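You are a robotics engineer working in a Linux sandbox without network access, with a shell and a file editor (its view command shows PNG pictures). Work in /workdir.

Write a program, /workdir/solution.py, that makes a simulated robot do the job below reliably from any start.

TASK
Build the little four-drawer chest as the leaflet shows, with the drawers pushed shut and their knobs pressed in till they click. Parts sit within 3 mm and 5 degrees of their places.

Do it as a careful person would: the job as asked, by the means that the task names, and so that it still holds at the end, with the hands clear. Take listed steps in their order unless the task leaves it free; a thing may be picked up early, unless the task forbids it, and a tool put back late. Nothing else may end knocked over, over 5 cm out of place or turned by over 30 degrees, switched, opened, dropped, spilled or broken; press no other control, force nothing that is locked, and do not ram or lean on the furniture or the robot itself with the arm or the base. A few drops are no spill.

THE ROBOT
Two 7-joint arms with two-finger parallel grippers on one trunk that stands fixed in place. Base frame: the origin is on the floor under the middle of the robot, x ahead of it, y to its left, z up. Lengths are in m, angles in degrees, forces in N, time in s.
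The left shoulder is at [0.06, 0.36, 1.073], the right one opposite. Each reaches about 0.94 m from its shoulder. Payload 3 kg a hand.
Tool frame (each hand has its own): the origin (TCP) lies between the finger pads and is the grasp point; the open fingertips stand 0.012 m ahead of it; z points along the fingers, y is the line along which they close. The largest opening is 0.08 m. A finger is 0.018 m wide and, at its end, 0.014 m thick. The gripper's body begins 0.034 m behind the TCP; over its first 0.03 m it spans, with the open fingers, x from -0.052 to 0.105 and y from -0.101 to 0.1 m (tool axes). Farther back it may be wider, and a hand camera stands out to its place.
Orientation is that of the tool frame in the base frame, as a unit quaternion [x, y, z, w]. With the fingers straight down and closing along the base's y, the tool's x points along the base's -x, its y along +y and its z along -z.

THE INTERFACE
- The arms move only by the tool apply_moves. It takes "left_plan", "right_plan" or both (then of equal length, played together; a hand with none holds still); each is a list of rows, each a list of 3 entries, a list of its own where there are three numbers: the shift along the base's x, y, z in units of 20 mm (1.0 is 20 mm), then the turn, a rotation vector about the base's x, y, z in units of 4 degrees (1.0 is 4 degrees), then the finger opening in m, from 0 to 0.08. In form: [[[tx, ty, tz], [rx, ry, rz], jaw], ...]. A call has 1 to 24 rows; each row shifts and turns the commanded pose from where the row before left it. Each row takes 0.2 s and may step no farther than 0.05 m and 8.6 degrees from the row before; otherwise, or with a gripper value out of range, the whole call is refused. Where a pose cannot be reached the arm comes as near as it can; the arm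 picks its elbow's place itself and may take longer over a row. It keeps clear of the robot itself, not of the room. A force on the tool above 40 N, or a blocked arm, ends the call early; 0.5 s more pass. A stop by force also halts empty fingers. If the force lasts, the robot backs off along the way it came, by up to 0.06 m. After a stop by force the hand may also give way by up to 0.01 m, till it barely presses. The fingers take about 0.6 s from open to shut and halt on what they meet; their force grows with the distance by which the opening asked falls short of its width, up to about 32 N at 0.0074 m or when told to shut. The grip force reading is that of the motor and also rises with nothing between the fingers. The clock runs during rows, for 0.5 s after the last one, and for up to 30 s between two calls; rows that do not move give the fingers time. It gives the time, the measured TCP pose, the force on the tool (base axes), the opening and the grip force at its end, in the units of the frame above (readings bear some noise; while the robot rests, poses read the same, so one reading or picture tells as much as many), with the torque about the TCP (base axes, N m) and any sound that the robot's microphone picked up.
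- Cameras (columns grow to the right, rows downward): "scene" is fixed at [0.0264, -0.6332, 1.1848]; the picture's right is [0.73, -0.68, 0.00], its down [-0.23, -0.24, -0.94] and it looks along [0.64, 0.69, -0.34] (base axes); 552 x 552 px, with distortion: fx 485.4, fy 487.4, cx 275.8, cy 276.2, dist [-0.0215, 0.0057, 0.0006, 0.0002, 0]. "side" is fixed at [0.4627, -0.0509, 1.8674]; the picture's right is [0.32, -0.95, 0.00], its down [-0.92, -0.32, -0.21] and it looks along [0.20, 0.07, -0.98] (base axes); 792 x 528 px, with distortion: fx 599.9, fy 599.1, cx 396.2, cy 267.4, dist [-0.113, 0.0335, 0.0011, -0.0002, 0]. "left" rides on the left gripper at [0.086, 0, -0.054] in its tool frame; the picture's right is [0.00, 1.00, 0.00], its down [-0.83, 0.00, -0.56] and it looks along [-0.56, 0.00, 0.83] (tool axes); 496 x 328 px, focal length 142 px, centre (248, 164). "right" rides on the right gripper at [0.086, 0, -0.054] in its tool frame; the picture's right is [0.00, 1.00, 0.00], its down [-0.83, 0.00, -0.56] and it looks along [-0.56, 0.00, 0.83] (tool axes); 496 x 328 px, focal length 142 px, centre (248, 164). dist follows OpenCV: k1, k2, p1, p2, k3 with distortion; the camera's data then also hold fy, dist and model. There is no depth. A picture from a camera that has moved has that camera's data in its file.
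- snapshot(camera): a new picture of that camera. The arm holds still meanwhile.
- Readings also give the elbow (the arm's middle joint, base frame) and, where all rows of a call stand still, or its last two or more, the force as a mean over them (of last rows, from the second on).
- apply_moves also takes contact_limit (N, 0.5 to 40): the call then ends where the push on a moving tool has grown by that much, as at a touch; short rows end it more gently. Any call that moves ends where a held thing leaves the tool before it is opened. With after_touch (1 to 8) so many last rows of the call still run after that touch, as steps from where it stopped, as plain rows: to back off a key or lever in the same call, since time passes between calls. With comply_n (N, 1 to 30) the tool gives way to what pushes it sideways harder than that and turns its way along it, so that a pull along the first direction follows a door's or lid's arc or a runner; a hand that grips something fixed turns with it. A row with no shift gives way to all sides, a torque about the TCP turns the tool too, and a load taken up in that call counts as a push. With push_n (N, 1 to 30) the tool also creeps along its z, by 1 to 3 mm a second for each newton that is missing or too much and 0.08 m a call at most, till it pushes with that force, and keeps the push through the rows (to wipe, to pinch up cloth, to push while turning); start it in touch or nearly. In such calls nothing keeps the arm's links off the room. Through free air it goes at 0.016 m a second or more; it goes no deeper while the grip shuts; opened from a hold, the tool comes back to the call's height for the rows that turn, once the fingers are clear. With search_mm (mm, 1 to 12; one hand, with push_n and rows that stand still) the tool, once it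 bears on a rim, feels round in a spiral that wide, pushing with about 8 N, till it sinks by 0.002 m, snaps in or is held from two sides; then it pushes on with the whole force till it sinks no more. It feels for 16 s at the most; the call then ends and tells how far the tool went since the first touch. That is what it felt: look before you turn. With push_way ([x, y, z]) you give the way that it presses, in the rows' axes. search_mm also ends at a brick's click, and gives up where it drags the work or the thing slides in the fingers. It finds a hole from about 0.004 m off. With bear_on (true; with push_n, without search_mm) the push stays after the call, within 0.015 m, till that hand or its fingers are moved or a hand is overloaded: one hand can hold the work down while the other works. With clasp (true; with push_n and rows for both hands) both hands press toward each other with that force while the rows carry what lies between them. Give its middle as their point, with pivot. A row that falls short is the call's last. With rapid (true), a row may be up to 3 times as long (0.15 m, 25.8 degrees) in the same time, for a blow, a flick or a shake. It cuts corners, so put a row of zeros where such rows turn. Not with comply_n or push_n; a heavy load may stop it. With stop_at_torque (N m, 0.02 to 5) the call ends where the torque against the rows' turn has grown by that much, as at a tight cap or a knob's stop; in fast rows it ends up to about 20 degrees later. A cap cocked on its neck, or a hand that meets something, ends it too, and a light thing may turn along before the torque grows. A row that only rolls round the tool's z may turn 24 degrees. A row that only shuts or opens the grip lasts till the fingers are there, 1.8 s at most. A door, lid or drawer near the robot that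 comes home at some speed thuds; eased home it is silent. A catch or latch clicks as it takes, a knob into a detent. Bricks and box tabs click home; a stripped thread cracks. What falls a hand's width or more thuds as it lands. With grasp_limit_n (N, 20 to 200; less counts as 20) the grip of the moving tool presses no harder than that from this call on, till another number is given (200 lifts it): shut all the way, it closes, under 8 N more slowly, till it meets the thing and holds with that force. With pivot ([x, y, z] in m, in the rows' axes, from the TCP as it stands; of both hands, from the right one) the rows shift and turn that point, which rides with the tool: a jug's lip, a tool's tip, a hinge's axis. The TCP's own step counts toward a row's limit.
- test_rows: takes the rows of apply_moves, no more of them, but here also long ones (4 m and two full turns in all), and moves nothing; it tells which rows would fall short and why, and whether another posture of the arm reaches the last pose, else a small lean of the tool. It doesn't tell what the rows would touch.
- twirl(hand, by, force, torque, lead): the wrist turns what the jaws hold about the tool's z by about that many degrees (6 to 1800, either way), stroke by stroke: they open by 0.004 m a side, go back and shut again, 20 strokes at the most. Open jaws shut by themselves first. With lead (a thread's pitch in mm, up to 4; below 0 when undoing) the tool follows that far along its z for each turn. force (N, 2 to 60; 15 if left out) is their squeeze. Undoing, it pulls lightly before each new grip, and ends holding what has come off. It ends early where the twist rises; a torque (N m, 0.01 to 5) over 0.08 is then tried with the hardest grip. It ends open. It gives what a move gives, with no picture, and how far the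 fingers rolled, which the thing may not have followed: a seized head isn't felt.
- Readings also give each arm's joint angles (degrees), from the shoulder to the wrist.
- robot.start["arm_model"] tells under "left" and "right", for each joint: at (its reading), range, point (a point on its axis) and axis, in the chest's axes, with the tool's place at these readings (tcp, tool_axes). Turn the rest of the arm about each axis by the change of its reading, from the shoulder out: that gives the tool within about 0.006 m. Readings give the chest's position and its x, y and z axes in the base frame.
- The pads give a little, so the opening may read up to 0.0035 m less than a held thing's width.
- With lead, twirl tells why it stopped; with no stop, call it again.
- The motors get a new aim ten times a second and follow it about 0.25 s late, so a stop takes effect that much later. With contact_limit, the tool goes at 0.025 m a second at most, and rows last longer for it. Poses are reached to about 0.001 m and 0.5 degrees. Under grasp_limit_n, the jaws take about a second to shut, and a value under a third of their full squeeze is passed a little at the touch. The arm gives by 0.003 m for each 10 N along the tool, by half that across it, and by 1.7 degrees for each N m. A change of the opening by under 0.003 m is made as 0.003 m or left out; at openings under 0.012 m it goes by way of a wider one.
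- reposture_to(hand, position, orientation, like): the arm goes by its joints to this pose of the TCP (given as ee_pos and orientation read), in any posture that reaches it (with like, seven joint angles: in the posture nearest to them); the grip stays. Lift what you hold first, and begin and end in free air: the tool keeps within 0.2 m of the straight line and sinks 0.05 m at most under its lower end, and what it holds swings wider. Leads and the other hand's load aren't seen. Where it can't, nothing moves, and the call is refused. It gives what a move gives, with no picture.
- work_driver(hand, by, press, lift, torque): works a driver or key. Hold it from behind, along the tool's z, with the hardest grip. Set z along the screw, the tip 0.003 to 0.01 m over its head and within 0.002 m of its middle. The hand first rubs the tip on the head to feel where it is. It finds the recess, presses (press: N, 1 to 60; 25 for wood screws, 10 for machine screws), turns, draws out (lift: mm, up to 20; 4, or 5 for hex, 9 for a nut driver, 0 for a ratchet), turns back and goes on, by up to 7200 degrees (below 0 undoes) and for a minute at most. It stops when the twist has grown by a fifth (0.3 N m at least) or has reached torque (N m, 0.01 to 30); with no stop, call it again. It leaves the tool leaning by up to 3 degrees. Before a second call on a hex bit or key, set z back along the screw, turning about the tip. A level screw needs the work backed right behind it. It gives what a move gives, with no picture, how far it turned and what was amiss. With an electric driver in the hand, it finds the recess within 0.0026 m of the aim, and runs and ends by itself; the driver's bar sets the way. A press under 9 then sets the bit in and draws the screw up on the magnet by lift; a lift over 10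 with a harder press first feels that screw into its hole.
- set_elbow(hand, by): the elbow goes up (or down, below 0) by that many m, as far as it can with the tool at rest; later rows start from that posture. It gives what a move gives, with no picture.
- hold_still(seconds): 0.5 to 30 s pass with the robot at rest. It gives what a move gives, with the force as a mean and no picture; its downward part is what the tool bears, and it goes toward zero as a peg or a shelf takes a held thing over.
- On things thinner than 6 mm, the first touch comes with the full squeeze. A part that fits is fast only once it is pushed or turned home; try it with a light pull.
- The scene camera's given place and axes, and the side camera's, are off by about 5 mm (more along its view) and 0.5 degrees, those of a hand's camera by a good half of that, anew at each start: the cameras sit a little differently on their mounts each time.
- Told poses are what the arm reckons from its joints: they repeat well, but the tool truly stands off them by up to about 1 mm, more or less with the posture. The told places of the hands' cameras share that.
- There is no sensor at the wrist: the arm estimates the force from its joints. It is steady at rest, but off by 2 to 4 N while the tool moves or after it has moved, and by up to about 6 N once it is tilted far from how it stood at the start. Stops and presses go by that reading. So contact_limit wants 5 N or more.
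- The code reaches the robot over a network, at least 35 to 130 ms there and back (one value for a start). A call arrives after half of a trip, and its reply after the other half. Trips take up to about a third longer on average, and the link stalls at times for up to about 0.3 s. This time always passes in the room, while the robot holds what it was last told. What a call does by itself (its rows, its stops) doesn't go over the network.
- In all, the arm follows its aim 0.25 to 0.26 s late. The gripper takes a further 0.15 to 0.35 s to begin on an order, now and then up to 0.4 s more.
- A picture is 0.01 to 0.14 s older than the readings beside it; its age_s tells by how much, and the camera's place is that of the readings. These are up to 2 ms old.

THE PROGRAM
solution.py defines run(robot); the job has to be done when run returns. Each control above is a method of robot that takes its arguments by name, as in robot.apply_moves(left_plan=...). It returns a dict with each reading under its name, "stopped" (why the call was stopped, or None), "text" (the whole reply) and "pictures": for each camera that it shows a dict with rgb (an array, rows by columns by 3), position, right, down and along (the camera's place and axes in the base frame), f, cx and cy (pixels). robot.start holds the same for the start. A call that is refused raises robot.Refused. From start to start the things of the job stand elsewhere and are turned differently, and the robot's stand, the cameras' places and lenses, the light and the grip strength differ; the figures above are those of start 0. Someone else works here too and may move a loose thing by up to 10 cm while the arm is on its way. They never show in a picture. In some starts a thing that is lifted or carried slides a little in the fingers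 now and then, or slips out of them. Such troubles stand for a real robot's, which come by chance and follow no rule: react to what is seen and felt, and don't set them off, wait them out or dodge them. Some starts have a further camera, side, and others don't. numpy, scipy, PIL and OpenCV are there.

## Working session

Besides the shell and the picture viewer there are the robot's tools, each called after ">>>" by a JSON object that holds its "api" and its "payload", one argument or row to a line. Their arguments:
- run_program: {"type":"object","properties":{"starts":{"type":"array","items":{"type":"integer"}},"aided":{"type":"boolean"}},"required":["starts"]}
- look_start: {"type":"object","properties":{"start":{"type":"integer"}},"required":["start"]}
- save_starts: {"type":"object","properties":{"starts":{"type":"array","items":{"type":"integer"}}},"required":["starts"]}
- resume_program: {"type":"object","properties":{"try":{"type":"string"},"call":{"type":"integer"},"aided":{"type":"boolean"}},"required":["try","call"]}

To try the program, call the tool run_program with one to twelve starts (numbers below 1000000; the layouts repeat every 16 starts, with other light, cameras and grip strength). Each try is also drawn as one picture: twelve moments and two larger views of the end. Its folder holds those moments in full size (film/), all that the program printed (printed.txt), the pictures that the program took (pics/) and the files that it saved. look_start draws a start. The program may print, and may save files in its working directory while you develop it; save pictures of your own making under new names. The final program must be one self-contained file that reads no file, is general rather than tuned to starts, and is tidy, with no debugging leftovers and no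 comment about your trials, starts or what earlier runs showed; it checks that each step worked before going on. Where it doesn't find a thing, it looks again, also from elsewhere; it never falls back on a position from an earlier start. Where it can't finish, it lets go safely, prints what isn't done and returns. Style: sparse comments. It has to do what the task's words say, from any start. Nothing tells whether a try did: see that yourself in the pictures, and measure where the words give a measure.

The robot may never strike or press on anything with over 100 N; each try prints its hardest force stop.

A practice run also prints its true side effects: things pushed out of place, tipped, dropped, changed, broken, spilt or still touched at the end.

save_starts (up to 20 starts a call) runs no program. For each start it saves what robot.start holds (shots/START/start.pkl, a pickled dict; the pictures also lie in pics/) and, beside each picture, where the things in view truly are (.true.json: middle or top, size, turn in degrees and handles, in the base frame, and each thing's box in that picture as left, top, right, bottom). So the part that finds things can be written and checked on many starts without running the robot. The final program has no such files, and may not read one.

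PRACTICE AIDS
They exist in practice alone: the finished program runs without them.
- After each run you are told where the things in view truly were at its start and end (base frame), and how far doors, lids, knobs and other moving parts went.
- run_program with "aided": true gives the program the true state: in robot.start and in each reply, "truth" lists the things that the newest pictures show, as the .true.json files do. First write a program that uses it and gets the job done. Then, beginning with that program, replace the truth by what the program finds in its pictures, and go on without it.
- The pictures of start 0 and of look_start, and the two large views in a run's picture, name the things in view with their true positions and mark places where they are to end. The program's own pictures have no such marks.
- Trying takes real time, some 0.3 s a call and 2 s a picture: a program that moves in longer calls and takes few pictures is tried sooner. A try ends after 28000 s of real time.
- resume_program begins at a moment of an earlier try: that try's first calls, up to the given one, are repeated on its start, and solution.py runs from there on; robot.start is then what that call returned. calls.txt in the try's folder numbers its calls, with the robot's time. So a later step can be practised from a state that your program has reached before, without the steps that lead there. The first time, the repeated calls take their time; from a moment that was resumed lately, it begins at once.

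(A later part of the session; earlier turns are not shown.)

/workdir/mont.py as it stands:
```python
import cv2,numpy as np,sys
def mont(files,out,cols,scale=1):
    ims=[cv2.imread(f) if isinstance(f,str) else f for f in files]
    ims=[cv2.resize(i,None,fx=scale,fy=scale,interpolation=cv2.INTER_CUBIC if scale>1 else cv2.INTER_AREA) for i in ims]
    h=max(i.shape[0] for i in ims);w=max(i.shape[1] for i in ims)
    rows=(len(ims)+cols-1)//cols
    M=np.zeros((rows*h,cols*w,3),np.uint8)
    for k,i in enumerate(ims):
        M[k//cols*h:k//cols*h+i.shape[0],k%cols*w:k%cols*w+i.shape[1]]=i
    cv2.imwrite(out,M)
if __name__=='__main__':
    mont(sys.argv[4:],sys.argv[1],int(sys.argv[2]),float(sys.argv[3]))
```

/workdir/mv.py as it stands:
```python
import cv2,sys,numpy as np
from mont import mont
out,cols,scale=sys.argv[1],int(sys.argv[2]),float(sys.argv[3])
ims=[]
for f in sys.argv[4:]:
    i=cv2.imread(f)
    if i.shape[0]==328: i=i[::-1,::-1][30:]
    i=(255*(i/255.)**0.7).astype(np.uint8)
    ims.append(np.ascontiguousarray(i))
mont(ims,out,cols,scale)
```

>>> {"api": "run_program", "payload": {
  "starts": [7]
}}

```text
start 7: the program ran to its end; ended at 48 s after 47 calls; force stops 0; side effects: none; picture: runs/005_start7/film.png
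truly, at the start (base frame, m): chest plinth middle [0.825, 0.044, 0.751], turned -88.0 degrees; left side panel middle [0.68, 0.422, 0.801], turned -90.0 degrees; right side panel middle [0.68, 0.298, 0.801], turned -90.0 degrees; middle panel middle [0.677, 0.36, 0.801], turned -90.0 degrees; back panel middle [0.692, 0.22, 0.797], turned 0.0 degrees; dowel middle [0.774, 0.16, 0.755], turned 43.0 degrees; dowel middle [0.686, 0.199, 0.764], turned -132.0 degrees; chest top middle [0.872, 0.327, 0.768], turned 174.0 degrees; small drawer middle [0.832, -0.121, 0.771], turned -90.0 degrees; small drawer middle [0.832, -0.194, 0.771], turned -90.0 degrees; small drawer middle [0.832, -0.267, 0.771], turned -90.0 degrees; small drawer middle [0.832, -0.34, 0.771], turned -90.0 degrees; drawer knob middle [0.706, -0.12, 0.758], turned -90.0 degrees; drawer knob middle [0.706, -0.193, 0.758], turned -90.0 degrees; drawer knob middle [0.706, -0.266, 0.758], turned -90.0 degrees; drawer knob middle [0.706, -0.339, 0.758], turned -90.0 degrees
truly, at the end (base frame, m): chest plinth middle [0.825, 0.044, 0.751], turned -88.0 degrees; left side panel middle [0.68, 0.422, 0.801], turned -90.0 degrees; right side panel middle [0.68, 0.298, 0.801], turned -90.0 degrees; middle panel middle [0.677, 0.36, 0.801], turned -90.0 degrees; back panel middle [0.692, 0.22, 0.797], turned 0.0 degrees; dowel middle [0.774, 0.16, 0.755], turned 43.0 degrees; dowel middle [0.686, 0.199, 0.764], turned -132.0 degrees; chest top middle [0.872, 0.327, 0.768], turned 174.0 degrees; small drawer middle [0.832, -0.121, 0.771], turned -90.0 degrees; small drawer middle [0.832, -0.194, 0.771], turned -90.0 degrees; small drawer middle [0.832, -0.267, 0.771], turned -90.0 degrees; small drawer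 middle [0.832, -0.34, 0.771], turned -90.0 degrees; drawer knob middle [0.706, -0.12, 0.758], turned -90.0 degrees; drawer knob middle [0.706, -0.193, 0.758], turned -90.0 degrees; drawer knob middle [0.706, -0.266, 0.758], turned -90.0 degrees; drawer knob middle [0.706, -0.339, 0.758], turned -90.0 degrees
.93] err [-0.1 -0.4 -0.2] [0. 0. 0.] None [-0.4, -0.6, 0.1] [4.0, 19.2, 1.8, 114.9, -0.8, 46.0, 6.3]
left [0.66 0.3  0.93] err [ 0.  -0.3 -0.2] [0. 0. 0.] None [-0.4, -0.6, 0.2] [4.0, 19.2, 1.8, 114.9, -0.8, 46.0, 6.3]
left [0.66 0.3  0.93] err [-0.7  0.7  0. ] [0.   0.   0.11] None [-0.7, -0.7, 0.1] [3.9, 19.1, 1.8, 115.0, -0.8, 45.9, 6.2]
left [0.66 0.3  0.93] err [ 0.1 -0.4 -0.3] [0. 0. 0.] None [-0.6, -0.8, 0.1] [4.0, 19.2, 1.8, 114.9, -0.8, 46.0, 6.3]
left [0.64 0.36 0.95] err [0.2 0.  0. ] [-0.34 -0.23  0.  ] None [-1.4, -1.1, 0.3] [-0.2, 13.8, 0.1, 119.6, 0.5, 46.4, -0.4]
left [0.64 0.36 0.95] err [ 0.3 -0.1  0. ] [0. 0. 0.] None [-1.4, -0.9, 0.8] [0.0, 13.9, 0.1, 119.3, -0.1, 46.8, 0.0]
left [0.64 0.36 0.95] err [ 0.3 -0.1  0. ] [0. 0. 0.] None [-1.4, -1.0, 0.8] [0.0, 13.9, 0.1, 119.3, -0.1, 46.8, 0.0]
{'stopped': None, 'text': 'left hand would fall short: row 1 (row 1: the arm is stretched; short by 0.078 m and 0.0 degrees; no clear posture reaches the last pose from here)', 'left hand would fall short': 'row 1 (row 1: the arm is stretched; short by 0.078 m and 0.0 degrees; no clear posture reaches the last pose from here)', 'pictures': {}}
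{'stopped': None, 'text': 'every row is in reach', 'every row is in reach': '', 'pictures': {}}
left [0.64 0.36 0.95] err [-0.4  0.8  0.1] [0. 0. 0.] None [-1.6, -0.9, 1.0] [-0.1, 13.8, 0.0, 119.5, -0.1, 46.8, -0.1]
left [0.64 0.36 0.95] err [0.1 0.  0. ] [0. 0. 0.] None [-1.3, -0.5, 0.4] [0.0, 13.9, 0.1, 119.3, -0.1, 46.8, 0.0]
left [0.64 0.36 0.95] err [0.1 0.  0. ] [0. 0. 0.] None [-1.4, -0.6, 0.4] [0.0, 13.9, 0.1, 119.3, -0.1, 46.8, 0.0]
left [0.64 0.36 0.95] err [-0.4  0.  -0.1] [0. 0. 0.] None [-1.1, -0.3, 0.4] [0.0, 13.8, 0.1, 119.5, -0.1, 46.7, 0.0]
left [0.64 0.36 0.95] err [-0.4  0.  -0.1] [0. 0. 0.] None [-1.1, -0.4, 0.5] [0.0, 13.8, 0.1, 119.5, -0.1, 46.7, 0.0]
left [0.55 0.12 0.95] err [ 0.6 -1.3  0.1] [ 0.11  0.   -0.11] None [0.5, 1.6, -1.6] [15.9, 9.0, 10.4, 126.5, -2.4, 44.7, 27.8]
right [ 0.55 -0.12  1.  ] err [ 0.2 -0.5 -0.3] [-0.23 -0.11 -0.11] None [0.1, 0.4, -1.1] [14.4, 4.4, 11.8, 124.3, -1.4, 51.4, 27.1]
right [ 0.56 -0.1   1.  ] err [ 0.8 -0.1 -0.2] [ 0.2  -0.17  0.37] None [0.4, 0.1, -0.5] [7.5, 6.0, 9.7, 128.9, 67.0, 51.9, -120.9]
left [0.55 0.12 0.95] err [-0.7 -1.   0. ] [-0.32  0.16  0.49] None [0.1, 1.0, -1.1] [22.6, 8.7, 3.6, 126.7, -0.3, 44.7, 116.8]
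left [0.55 0.16 0.95] err [-0.4  1.3  0.5] [-0.3   0.17 -0.77] None [-0.3, 0.9, -1.3] [10.0, 6.2, 12.0, 130.3, -1.4, 43.5, -37.8]
```

```bash
cd /workdir; head -22 runs/005_start7/printed.txt | cut -c1-150; P=runs/005_start7/pics; ls $P | grep png | tr '\n' ' '; python3 mv.py v/a.png 3 1.25 $(ls $P/*_right.png | tail -3) $(ls $P/*_left.png | tail -5 | sed -n '1p;3p;5p')
```

```text
left [0.64 0.33 0.95] err [0.6 0.2 0.7] [-0.11  0.    0.  ] None [-1.1, 0.5, -0.4] [2.0, 14.1, 0.9, 119.0, -0.2, 46.9, 3.1]
rel (0, 0, 0) (0, 0, 0) 1 [-0.3 -0.3 -0.2] [0.11 0.   0.  ] [-0.7, 0.6, -0.7] 1.9
rel (0, 0, 0) (0, 0, 0) 1 [0. 0. 0.] [0. 0. 0.] [-0.6, 0.6, -0.8] 2.7
rel (0.3, 0, 0) (0, 0, 0) 1 [0. 0. 0.] [0. 0. 0.] [-0.7, 0.6, -0.8] 3.4
rel (0.3, 0, 0) (0, 0, 0) 1 [ 0.7  0.7 -0.1] [0. 0. 0.] [-1.3, 0.3, -0.9] 4.2
rel (0.3, 0, 0) (0, 0, 0) 1 [ 0.1 -0.1  0.1] [0. 0. 0.] [-1.3, 0.3, -1.0] 4.9
rel (0, 0.5, 0) (0, 0, 0) 1 [0. 0. 0.] [0. 0. 0.] [-1.2, 0.4, -0.9] 5.7
rel (0, 0.5, 0) (0, 0, 0) 1 [0. 0. 0.] [0. 0. 0.] [-1.2, 0.3, -1.0] 6.4
rel (0, -0.5, 0) (0, 0, 0) 1 [0. 0. 0.] [0. 0. 0.] [-1.2, 0.4, -1.0] 7.2
rel (0, -0.5, 0) (0, 0, 0) 1 [0. 0. 0.] [0. 0. 0.] [-1.3, 0.4, -1.0] 7.9
rel (0, 0, -1) (0, 0, 0) 1 [-0.2 -0.1 -1.4] [0. 0. 0.] [-1.0, 0.3, -1.0] 8.6
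rel (0, 0, -1) (0, 0, 0) 1 [ 0.2 -0.1 -1. ] [0. 0. 0.] [-1.3, 0.2, -1.1] 9.4
rel (2, 0, 0) (0, 0, 0) 1 [ 1.9 -0.3  0. ] [0. 0. 0.] [-1.5, 0.3, -1.0] 10.1
rel (-2, 0, 0) (0, 0, 0) 1 [-1.6  0.   0.1] [0. 0. 0.] [-0.9, 0.0, -1.0] 10.9
rel (0, 0, 0) (0, 0, 0) 1 [-0.1  0.  -0.1] [0. 0. 0.] [-1.0, 0.0, -0.9] 11.6
rel (0, 0, 0) (0.3, 0, 0) 1 [0. 0. 0.] [0. 0. 0.] [-1.1, 0.1, -0.9] 12.4
rel (0, 0, 0) (0, 0.3, 0) 1 [-0.1 -0.1 -0.1] [0.46 0.34 0.  ] [-0.7, 0.1, -1.1] 13.1
rel (0, 0, 0) (0, 0, 0.3) 1 [-0.1 -0.1  0. ] [0. 0. 0.] [-0.7, 0.0, -1.1] 13.9
rel (0, 0, 0) (0, 0, -0.3) 1 [0. 0. 0.] [0. 0. 0.] [-0.7, 0.1, -1.1] 14.6
left [0.66 0.3  0.93] err [0.4 0.3 0.7] [0.11 0.11 0.11] None [-0.6, -0.3, 1.0] [4.0, 19.2, 1.8, 114.7, -0.9, 46.2, 6.4]
left [0.66 0.3  0.93] err [-0.1 -0.4 -0.2] [0. 0. 0.] None [-0.4, -0.6, 0.1] [4.0, 19.2, 1.8, 114.9, -0.8, 46.0, 6.3]
left [0.66 0.3  0.93] err [ 0.  -0.3 -0.2] [0. 0. 0.] None [-0.4, -0.6, 0.2] [4.0, 19.2, 1.8, 114.9, -0.8, 46.0, 6.3]
000_left.png 000_right.png 000_scene.png 000_side.png 035_left.png 038_left.png 040_left.png 042_left.png 045_left.png 050_right.png 052_right.png 055_right.png 
```

View /workdir/v/a.png

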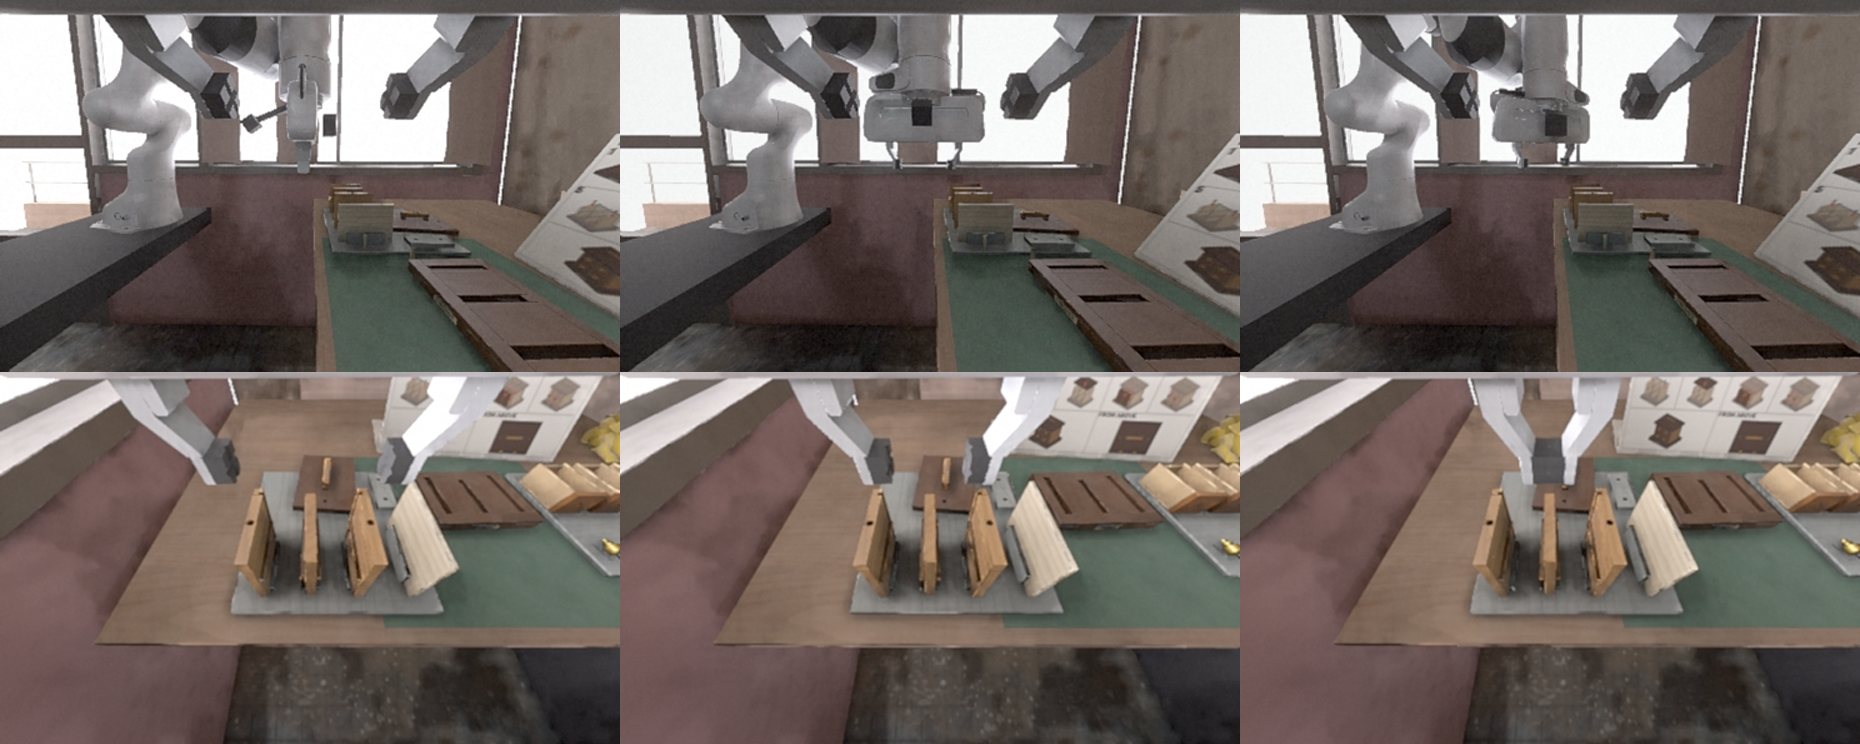

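```bash
cd /workdir
cat > solution.py <<'E'
import numpy as np, time, os, pickle
from scipy.spatial.transform import Rotation as Rot

def Rz(a): return Rot.from_euler('z',a,degrees=True).as_matrix()
def Ry(a): return Rot.from_euler('y',a,degrees=True).as_matrix()
def Rx(a): return Rot.from_euler('x',a,degrees=True).as_matrix()
DOWN=np.diag([-1.,1,-1])

def run(robot):
    st={'r':robot.start}; log=[]
    T={}
    for t in robot.start['truth']: T.setdefault(t['name'],[]).append(np.array(t['centre']))
    def pose(h):
        r=st['r']; return np.array(r[h+'_ee_pos']),Rot.from_quat(r[h+'_orientation']).as_matrix()
    def go(h,p,R,jaw=0.08,extra=2):
        p0,R0=pose(h)
        d=np.array(p)-p0; rv=Rot.from_matrix(R@R0.T).as_rotvec(degrees=True)
        n=int(max(1,np.ceil(np.linalg.norm(d)/0.04),np.ceil(np.linalg.norm(rv)/8)))
        rows=[[list(d/n/0.02),list(rv/n/4),jaw]]*n+[[[0,0,0],[0,0,0],jaw]]*extra
        r=robot.apply_moves(**{h+'_plan':rows})
        st['r']=r
        p1,R1=pose(h)
        if np.linalg.norm(p1-p)>0.003 or r['stopped']: print(h,np.round(p,3),'err',np.round((p1-p)*1000,1),r['stopped'],r[h+'_joint angles'])
        return r
    def snap(h):
        r=robot.snapshot(camera=h); log.append((h,{k:v for k,v in st['r'].items() if k!='pictures'},r['pictures'][h],r.get('truth')))
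    def look(h,p,yaw=0,tilt=0,roll=0,jaw=0.08):
        go(h,p,Rz(yaw)@Rx(roll)@Ry(-tilt)@DOWN,jaw,5 if jaw!=st['r'][h+'_gripper_width'] else 2); snap(h)
    m=T['middle panel'][0]*[1,1,0]; pl=T['chest plinth'][0]*[1,1,0]
    d=np.mean(T['small drawer'],0)*[1,1,0]; k=np.mean(T['drawer knob'],0)*[1,1,0]
    go('right',[0.5,-0.3,1.05],DOWN)
    look('left',[0.65,0.2,1.1]); look('right',[0.65,-0.2,1.1])
    go('right',[0.5,-0.3,1.05],DOWN)
    look('left',m+[0.03,0,0.95])
    for j,(dx,dy,z,yaw,tilt,roll) in enumerate([(0.0,0,0.9,0,0,0),(0.0,0.05,0.9,0,-15,0),(0.0,-0.08,0.9,0,-15,0),(0.0,-0.0,0.9,70,0,0),(0.0,-0.05,0.9,-70,0,0),(0.0,-0.05,0.9,-150,0,0),(0.0,-0.05,0.95,-70,0,0),(-0.03,-0.03,0.92,0,25,0),(0.0,-0.03,0.94,0,0,20),(0.0,-0.03,0.94,0,0,-20),(0.12,0,0.92,0,0,0)]):
        look('left',m+[dx,dy,z],yaw,tilt,roll,jaw=[0.08,0.04,0.0,0.02][j%4])
    go('left',[0.55,0.35,1.05],DOWN)
    go('right',pl+[0,0,1.0],DOWN)
    for j,(dx,dy,z,yaw,tilt,roll) in enumerate([(0.0,0,0.9,0,0,0),(0,0,0.83,0,0,0),(0.04,0,0.81,0,-5,0),(-0.05,0,0.83,0,10,0),(0,0,0.88,0,0,0),(0,0,0.88,70,0,0),(0,0,0.88,-70,0,0),(0,0,0.88,150,0,0),(0,0,0.88,70,0,0),(0,0,0.9,0,20,0)]):
        look('right',pl+[dx,dy,z],yaw,tilt,roll,jaw=[0.08,0.04,0.0,0.02][j%4])
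    go('right',d+[0,0,0.92],DOWN)
    for j,(dx,dy,z,yaw,tilt,roll) in enumerate([(0.0,0,0.88,0,0,0),(0.02,0.036,0.83,0,0,0),(-0.07,0.036,0.80,0,0,0),(-0.12,0.036,0.79,0,0,0),(-0.12,0.036,0.79,70,0,0),(-0.12,0.036,0.86,0,0,0),(0,0,0.85,-80,0,0),(0,0,0.85,0,0,0),(0,0,0.85,80,0,0),(0,0,0.85,170,0,0)]):
        look('right',d+[dx,dy,z],yaw,tilt,roll,jaw=[0.08,0.04,0.0,0.02][j%4])
    go('right',k+[0,0,0.9],Rz(180)@DOWN)
    go('right',k+[0,0,0.9],Ry(-45)@Rz(180)@DOWN); snap('right')
    go('right',k+[0,0.036,0.80],Ry(-45)@Rz(180)@DOWN); snap('right')
    go('right',k+[0.05,0.036,0.80],Ry(-45)@Rz(180)@DOWN); snap('right')
    print(st['r']['right_joint angles'])
    pickle.dump(log,open('log.pkl','wb'))
E
```

```text
(no output)
```

>>> {"api": "run_program", "payload": {
  "starts": [4,14],
  "aided": true
}}

```text
start 4: the program crashed; ended at 73 s after 49 calls; force stops 0; side effects: none; picture: runs/006_start4/film.png
truly, at the start (base frame, m): chest plinth middle [0.758, -0.007, 0.751], turned 84.0 degrees; left side panel middle [0.634, 0.356, 0.801], turned -89.0 degrees; right side panel middle [0.635, 0.232, 0.801], turned -89.0 degrees; middle panel middle [0.632, 0.294, 0.801], turned -89.0 degrees; back panel middle [0.648, 0.154, 0.797], turned 1.0 degrees; dowel middle [0.642, 0.033, 0.755], turned -110.0 degrees; dowel middle [0.752, 0.129, 0.764], turned -27.0 degrees; chest top middle [0.796, 0.301, 0.768], turned -89.0 degrees; small drawer middle [0.782, -0.171, 0.771], turned -90.0 degrees; small drawer middle [0.782, -0.244, 0.771], turned -90.0 degrees; small drawer middle [0.782, -0.317, 0.771], turned -90.0 degrees; small drawer middle [0.782, -0.39, 0.771], turned -90.0 degrees; drawer knob middle [0.656, -0.17, 0.758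], turned -90.0 degrees; drawer knob middle [0.656, -0.243, 0.758], turned -90.0 degrees; drawer knob middle [0.656, -0.316, 0.758], turned -90.0 degrees; drawer knob middle [0.656, -0.389, 0.758], turned -90.0 degrees
truly, at the end (base frame, m): chest plinth middle [0.758, -0.007, 0.751], turned 84.0 degrees; left side panel middle [0.634, 0.356, 0.801], turned -89.0 degrees; right side panel middle [0.635, 0.232, 0.801], turned -89.0 degrees; middle panel middle [0.632, 0.294, 0.801], turned -89.0 degrees; back panel middle [0.648, 0.154, 0.797], turned 1.0 degrees; dowel middle [0.642, 0.033, 0.755], turned -110.0 degrees; dowel middle [0.752, 0.129, 0.764], turned -27.0 degrees; chest top middle [0.796, 0.301, 0.768], turned -89.0 degrees; small drawer middle [0.782, -0.171, 0.771], turned -90.0 degrees; small drawer middle [0.782, -0.244, 0.771], turned -90.0 degrees; small drawer middle [0.782, -0.317, 0.771], turned -90.0 degrees; small drawer middle [0.782, -0.39, 0.771], turned -90.0 degrees; drawer knob middle [0.656, -0.17, 0.758], turned -90.0 degrees; drawer knob middle [0.656, -0.243, 0.758], turned -90.0 degrees; drawer knob middle [0.656, -0.316, 0.758], turned -90.0 degrees; drawer knob middle [0.656, -0.389, 0.758], turned -90.0 degrees
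right [ 0.798 -0.007  0.81 ] err [-21.9  -1.6   9.9] None [23.7, 79.3, 8.0, 26.1, -7.1, 77.2, 27.0]
Traceback (most recent call last):
  File "solution.py", line 40, in run
    look('right',pl+[dx,dy,z],yaw,tilt,roll,jaw=[0.08,0.04,0.0,0.02][j%4])
    ~~~~^^^^^^^^^^^^^^^^^^^^^^^^^^^^^^^^^^^^^^^^^^^^^^^^^^^^^^^^^^^^^^^^^^
  File "solution.py", line 28, in look
    go(h,p,Rz(yaw)@Rx(roll)@Ry(-tilt)@DOWN,jaw,5 if jaw!=st['r'][h+'_gripper_width'] else 2); snap(h)
    ~~^^^^^^^^^^^^^^^^^^^^^^^^^^^^^^^^^^^^^^^^^^^^^^^^^^^^^^^^^^^^^^^^^^^^^^^^^^^^^^^^^^^^^^
  File "solution.py", line 20, in go
    r=robot.apply_moves(**{h+'_plan':rows})
Refused: the rows must be a list of 1 to 24 entries

start 14: the program crashed; ended at 72 s after 49 calls; force stops 0; side effects: none; picture: runs/006_start14/film.png
truly, at the start (base frame, m): chest plinth middle [0.761, -0.018, 0.751], turned -100.0 degrees; left side panel middle [0.63, 0.371, 0.801], turned -89.0 degrees; right side panel middle [0.631, 0.247, 0.801], turned -89.0 degrees; middle panel middle [0.627, 0.309, 0.801], turned -89.0 degrees; back panel middle [0.644, 0.169, 0.797], turned 1.0 degrees; dowel middle [0.633, 0.095, 0.755], turned 133.0 degrees; dowel middle [0.661, 0.107, 0.755], turned -144.0 degrees; chest top middle [0.781, 0.306, 0.768], turned 89.0 degrees; small drawer middle [0.782, -0.171, 0.771], turned -90.0 degrees; small drawer middle [0.782, -0.244, 0.771], turned -90.0 degrees; small drawer middle [0.782, -0.317, 0.771], turned -90.0 degrees; small drawer middle [0.782, -0.39, 0.771], turned -90.0 degrees; drawer knob middle [0.656, -0.17, 0.758], turned -90.0 degrees; drawer knob middle [0.656, -0.243, 0.758], turned -90.0 degrees; drawer knob middle [0.656, -0.316, 0.758],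 turned -90.0 degrees; drawer knob middle [0.656, -0.389, 0.758], turned -90.0 degrees
truly, at the end (base frame, m): chest plinth middle [0.761, -0.018, 0.751], turned -100.0 degrees; left side panel middle [0.63, 0.371, 0.801], turned -89.0 degrees; right side panel middle [0.631, 0.247, 0.801], turned -89.0 degrees; middle panel middle [0.627, 0.309, 0.801], turned -89.0 degrees; back panel middle [0.644, 0.169, 0.797], turned 1.0 degrees; dowel middle [0.633, 0.095, 0.755], turned 133.0 degrees; dowel middle [0.661, 0.107, 0.755], turned -144.0 degrees; chest top middle [0.781, 0.306, 0.768], turned 89.0 degrees; small drawer middle [0.782, -0.171, 0.771], turned -90.0 degrees; small drawer middle [0.782, -0.244, 0.771], turned -90.0 degrees; small drawer middle [0.782, -0.317, 0.771], turned -90.0 degrees; small drawer middle [0.782, -0.39, 0.771], turned -90.0 degrees; drawer knob middle [0.656, -0.17, 0.758], turned -90.0 degrees; drawer knob middle [0.656, -0.243, 0.758], turned -90.0 degrees; drawer knob middle [0.656, -0.316, 0.758], turned -90.0 degrees; drawer knob middle [0.656, -0.389, 0.758], turned -90.0 degrees
right [ 0.801 -0.018  0.81 ] err [-20.4   0.    9.4] None [22.2, 76.1, 8.9, 32.2, -7.7, 74.2, 26.7]
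Traceback (most recent call last):
  File "solution.py", line 40, in run
    look('right',pl+[dx,dy,z],yaw,tilt,roll,jaw=[0.08,0.04,0.0,0.02][j%4])
    ~~~~^^^^^^^^^^^^^^^^^^^^^^^^^^^^^^^^^^^^^^^^^^^^^^^^^^^^^^^^^^^^^^^^^^
  File "solution.py", line 28, in look
    go(h,p,Rz(yaw)@Rx(roll)@Ry(-tilt)@DOWN,jaw,5 if jaw!=st['r'][h+'_gripper_width'] else 2); snap(h)
    ~~^^^^^^^^^^^^^^^^^^^^^^^^^^^^^^^^^^^^^^^^^^^^^^^^^^^^^^^^^^^^^^^^^^^^^^^^^^^^^^^^^^^^^^
  File "solution.py", line 20, in go
    r=robot.apply_moves(**{h+'_plan':rows})
Refused: the rows must be a list of 1 to 24 entries
```

```bash
cd /workdir; python3 - <<'E'
s=open('solution.py').read()
s=s.replace("        r=robot.apply_moves(**{h+'_plan':rows})\n","        for i in range(0,len(rows),24): r=robot.apply_moves(**{h+'_plan':rows[i:i+24]})\n").replace("(0.04,0,0.81,0,-5,0)","(0.01,0,0.81,0,0,0)")
open('solution.py','w').write(s)
E
cp solution.py collect1.py
```

```text
(no output)
```

>>> {"api": "run_program", "payload": {
  "starts": [4,14],
  "aided": true
}}

```text
start 4: the program ran to its end; ended at 122 s after 81 calls; force stops 0; side effects: none; picture: runs/007_start4/film.png
truly, at the start (base frame, m): chest plinth middle [0.758, -0.007, 0.751], turned 84.0 degrees; left side panel middle [0.634, 0.356, 0.801], turned -89.0 degrees; right side panel middle [0.635, 0.232, 0.801], turned -89.0 degrees; middle panel middle [0.632, 0.294, 0.801], turned -89.0 degrees; back panel middle [0.648, 0.154, 0.797], turned 1.0 degrees; dowel middle [0.642, 0.033, 0.755], turned -110.0 degrees; dowel middle [0.752, 0.129, 0.764], turned -27.0 degrees; chest top middle [0.796, 0.301, 0.768], turned -89.0 degrees; small drawer middle [0.782, -0.171, 0.771], turned -90.0 degrees; small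 drawer middle [0.782, -0.244, 0.771], turned -90.0 degrees; small drawer middle [0.782, -0.317, 0.771], turned -90.0 degrees; small drawer middle [0.782, -0.39, 0.771], turned -90.0 degrees; drawer knob middle [0.656, -0.17, 0.758], turned -90.0 degrees; drawer knob middle [0.656, -0.243, 0.758], turned -90.0 degrees; drawer knob middle [0.656, -0.316, 0.758], turned -90.0 degrees; drawer knob middle [0.656, -0.389, 0.758], turned -90.0 degrees
truly, at the end (base frame, m): chest plinth middle [0.758, -0.007, 0.751], turned 84.0 degrees; left side panel middle [0.634, 0.356, 0.801], turned -89.0 degrees; right side panel middle [0.635, 0.232, 0.801], turned -89.0 degrees; middle panel middle [0.632, 0.294, 0.801], turned -89.0 degrees; back panel middle [0.648, 0.154, 0.797], turned 1.0 degrees; dowel middle [0.642, 0.033, 0.755], turned -110.0 degrees; dowel middle [0.752, 0.129, 0.764], turned -27.0 degrees; chest top middle [0.796, 0.301, 0.768], turned -89.0 degrees; small drawer middle [0.782, -0.171, 0.771], turned -90.0 degrees; small drawer middle [0.782, -0.244, 0.771], turned -90.0 degrees; small drawer middle [0.782, -0.317, 0.771], turned -90.0 degrees; small drawer middle [0.782, -0.39, 0.771], turned -90.0 degrees; drawer knob middle [0.656, -0.17, 0.758], turned -90.0 degrees; drawer knob middle [0.656, -0.243, 0.758], turned -90.0 degrees; drawer knob middle [0.656, -0.316, 0.758], turned -90.0 degrees; drawer knob middle [0.656, -0.389, 0.758], turned -90.0 degrees
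right [ 0.712 -0.244  0.8  ] err [ 0.4 -0.   3. ] None [64.8, 79.3, -73.5, 94.8, 80.3, 72.8, -26.8]
right [ 0.662 -0.244  0.79 ] err [ 0.2 -0.4 -3.1] None [72.1, 78.0, -72.5, 105.8, 82.4, 70.2, -30.3]
right [ 0.656 -0.244  0.8  ] err [ 0.7 -9.2 30.3] None [40.0, 39.9, -29.0, 134.3, -2.1, -32.8, -153.5]
[35.6, 48.0, -26.3, 122.2, -4.1, -29.3, -151.0]

start 14: the program ran to its end; ended at 120 s after 81 calls; force stops 0; side effects: none; picture: runs/007_start14/film.png
truly, at the start (base frame, m): chest plinth middle [0.761, -0.018, 0.751], turned -100.0 degrees; left side panel middle [0.63, 0.371, 0.801], turned -89.0 degrees; right side panel middle [0.631, 0.247, 0.801], turned -89.0 degrees; middle panel middle [0.627, 0.309, 0.801], turned -89.0 degrees; back panel middle [0.644, 0.169, 0.797], turned 1.0 degrees; dowel middle [0.633, 0.095, 0.755], turned 133.0 degrees; dowel middle [0.661, 0.107, 0.755], turned -144.0 degrees; chest top middle [0.781, 0.306, 0.768], turned 89.0 degrees; small drawer middle [0.782, -0.171, 0.771], turned -90.0 degrees; small drawer middle [0.782, -0.244, 0.771], turned -90.0 degrees; small drawer middle [0.782, -0.317, 0.771], turned -90.0 degrees; small drawer middle [0.782, -0.39, 0.771], turned -90.0 degrees; drawer knob middle [0.656, -0.17, 0.758], turned -90.0 degrees; drawer knob middle [0.656, -0.243, 0.758], turned -90.0 degrees; drawer knob middle [0.656, -0.316, 0.758], turned -90.0 degrees; drawer knob middle [0.656, -0.389, 0.758], turned -90.0 degrees
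truly, at the end (base frame, m): chest plinth middle [0.761, -0.018, 0.751], turned -100.0 degrees; left side panel middle [0.63, 0.371, 0.801], turned -89.0 degrees; right side panel middle [0.631, 0.247, 0.801], turned -89.0 degrees; middle panel middle [0.627, 0.309, 0.801], turned -89.0 degrees; back panel middle [0.644, 0.169, 0.797], turned 1.0 degrees; dowel middle [0.633, 0.095, 0.755], turned 133.0 degrees; dowel middle [0.661, 0.107, 0.755], turned -144.0 degrees; chest top middle [0.781, 0.306, 0.768], turned 89.0 degrees; small drawer middle [0.782, -0.17, 0.771], turned -90.0 degrees; small drawer middle [0.782, -0.244, 0.771], turned -90.0 degrees; small drawer middle [0.782, -0.316, 0.771], turned -90.0 degrees; small drawer middle [0.782, -0.389, 0.771], turned -90.0 degrees; drawer knob middle [0.656, -0.17, 0.758], turned -90.0 degrees; drawer knob middle [0.656, -0.243, 0.758], turned -90.0 degrees; drawer knob middle [0.656, -0.316, 0.758], turned -90.0 degrees; drawer knob middle [0.656, -0.389, 0.758], turned -90.0 degrees
right [ 0.662 -0.244  0.79 ] err [ 0.7  0.6 -3.2] None [71.5, 76.7, -71.6, 105.5, 81.1, 69.4, -30.2]
right [ 0.656 -0.244  0.8  ] err [  0.4 -11.3  33.7] None [37.4, 38.6, -26.1, 134.7, 0.2, -32.7, -157.4]
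[33.7, 47.5, -23.6, 122.3, -1.1, -29.9, -154.6]
```

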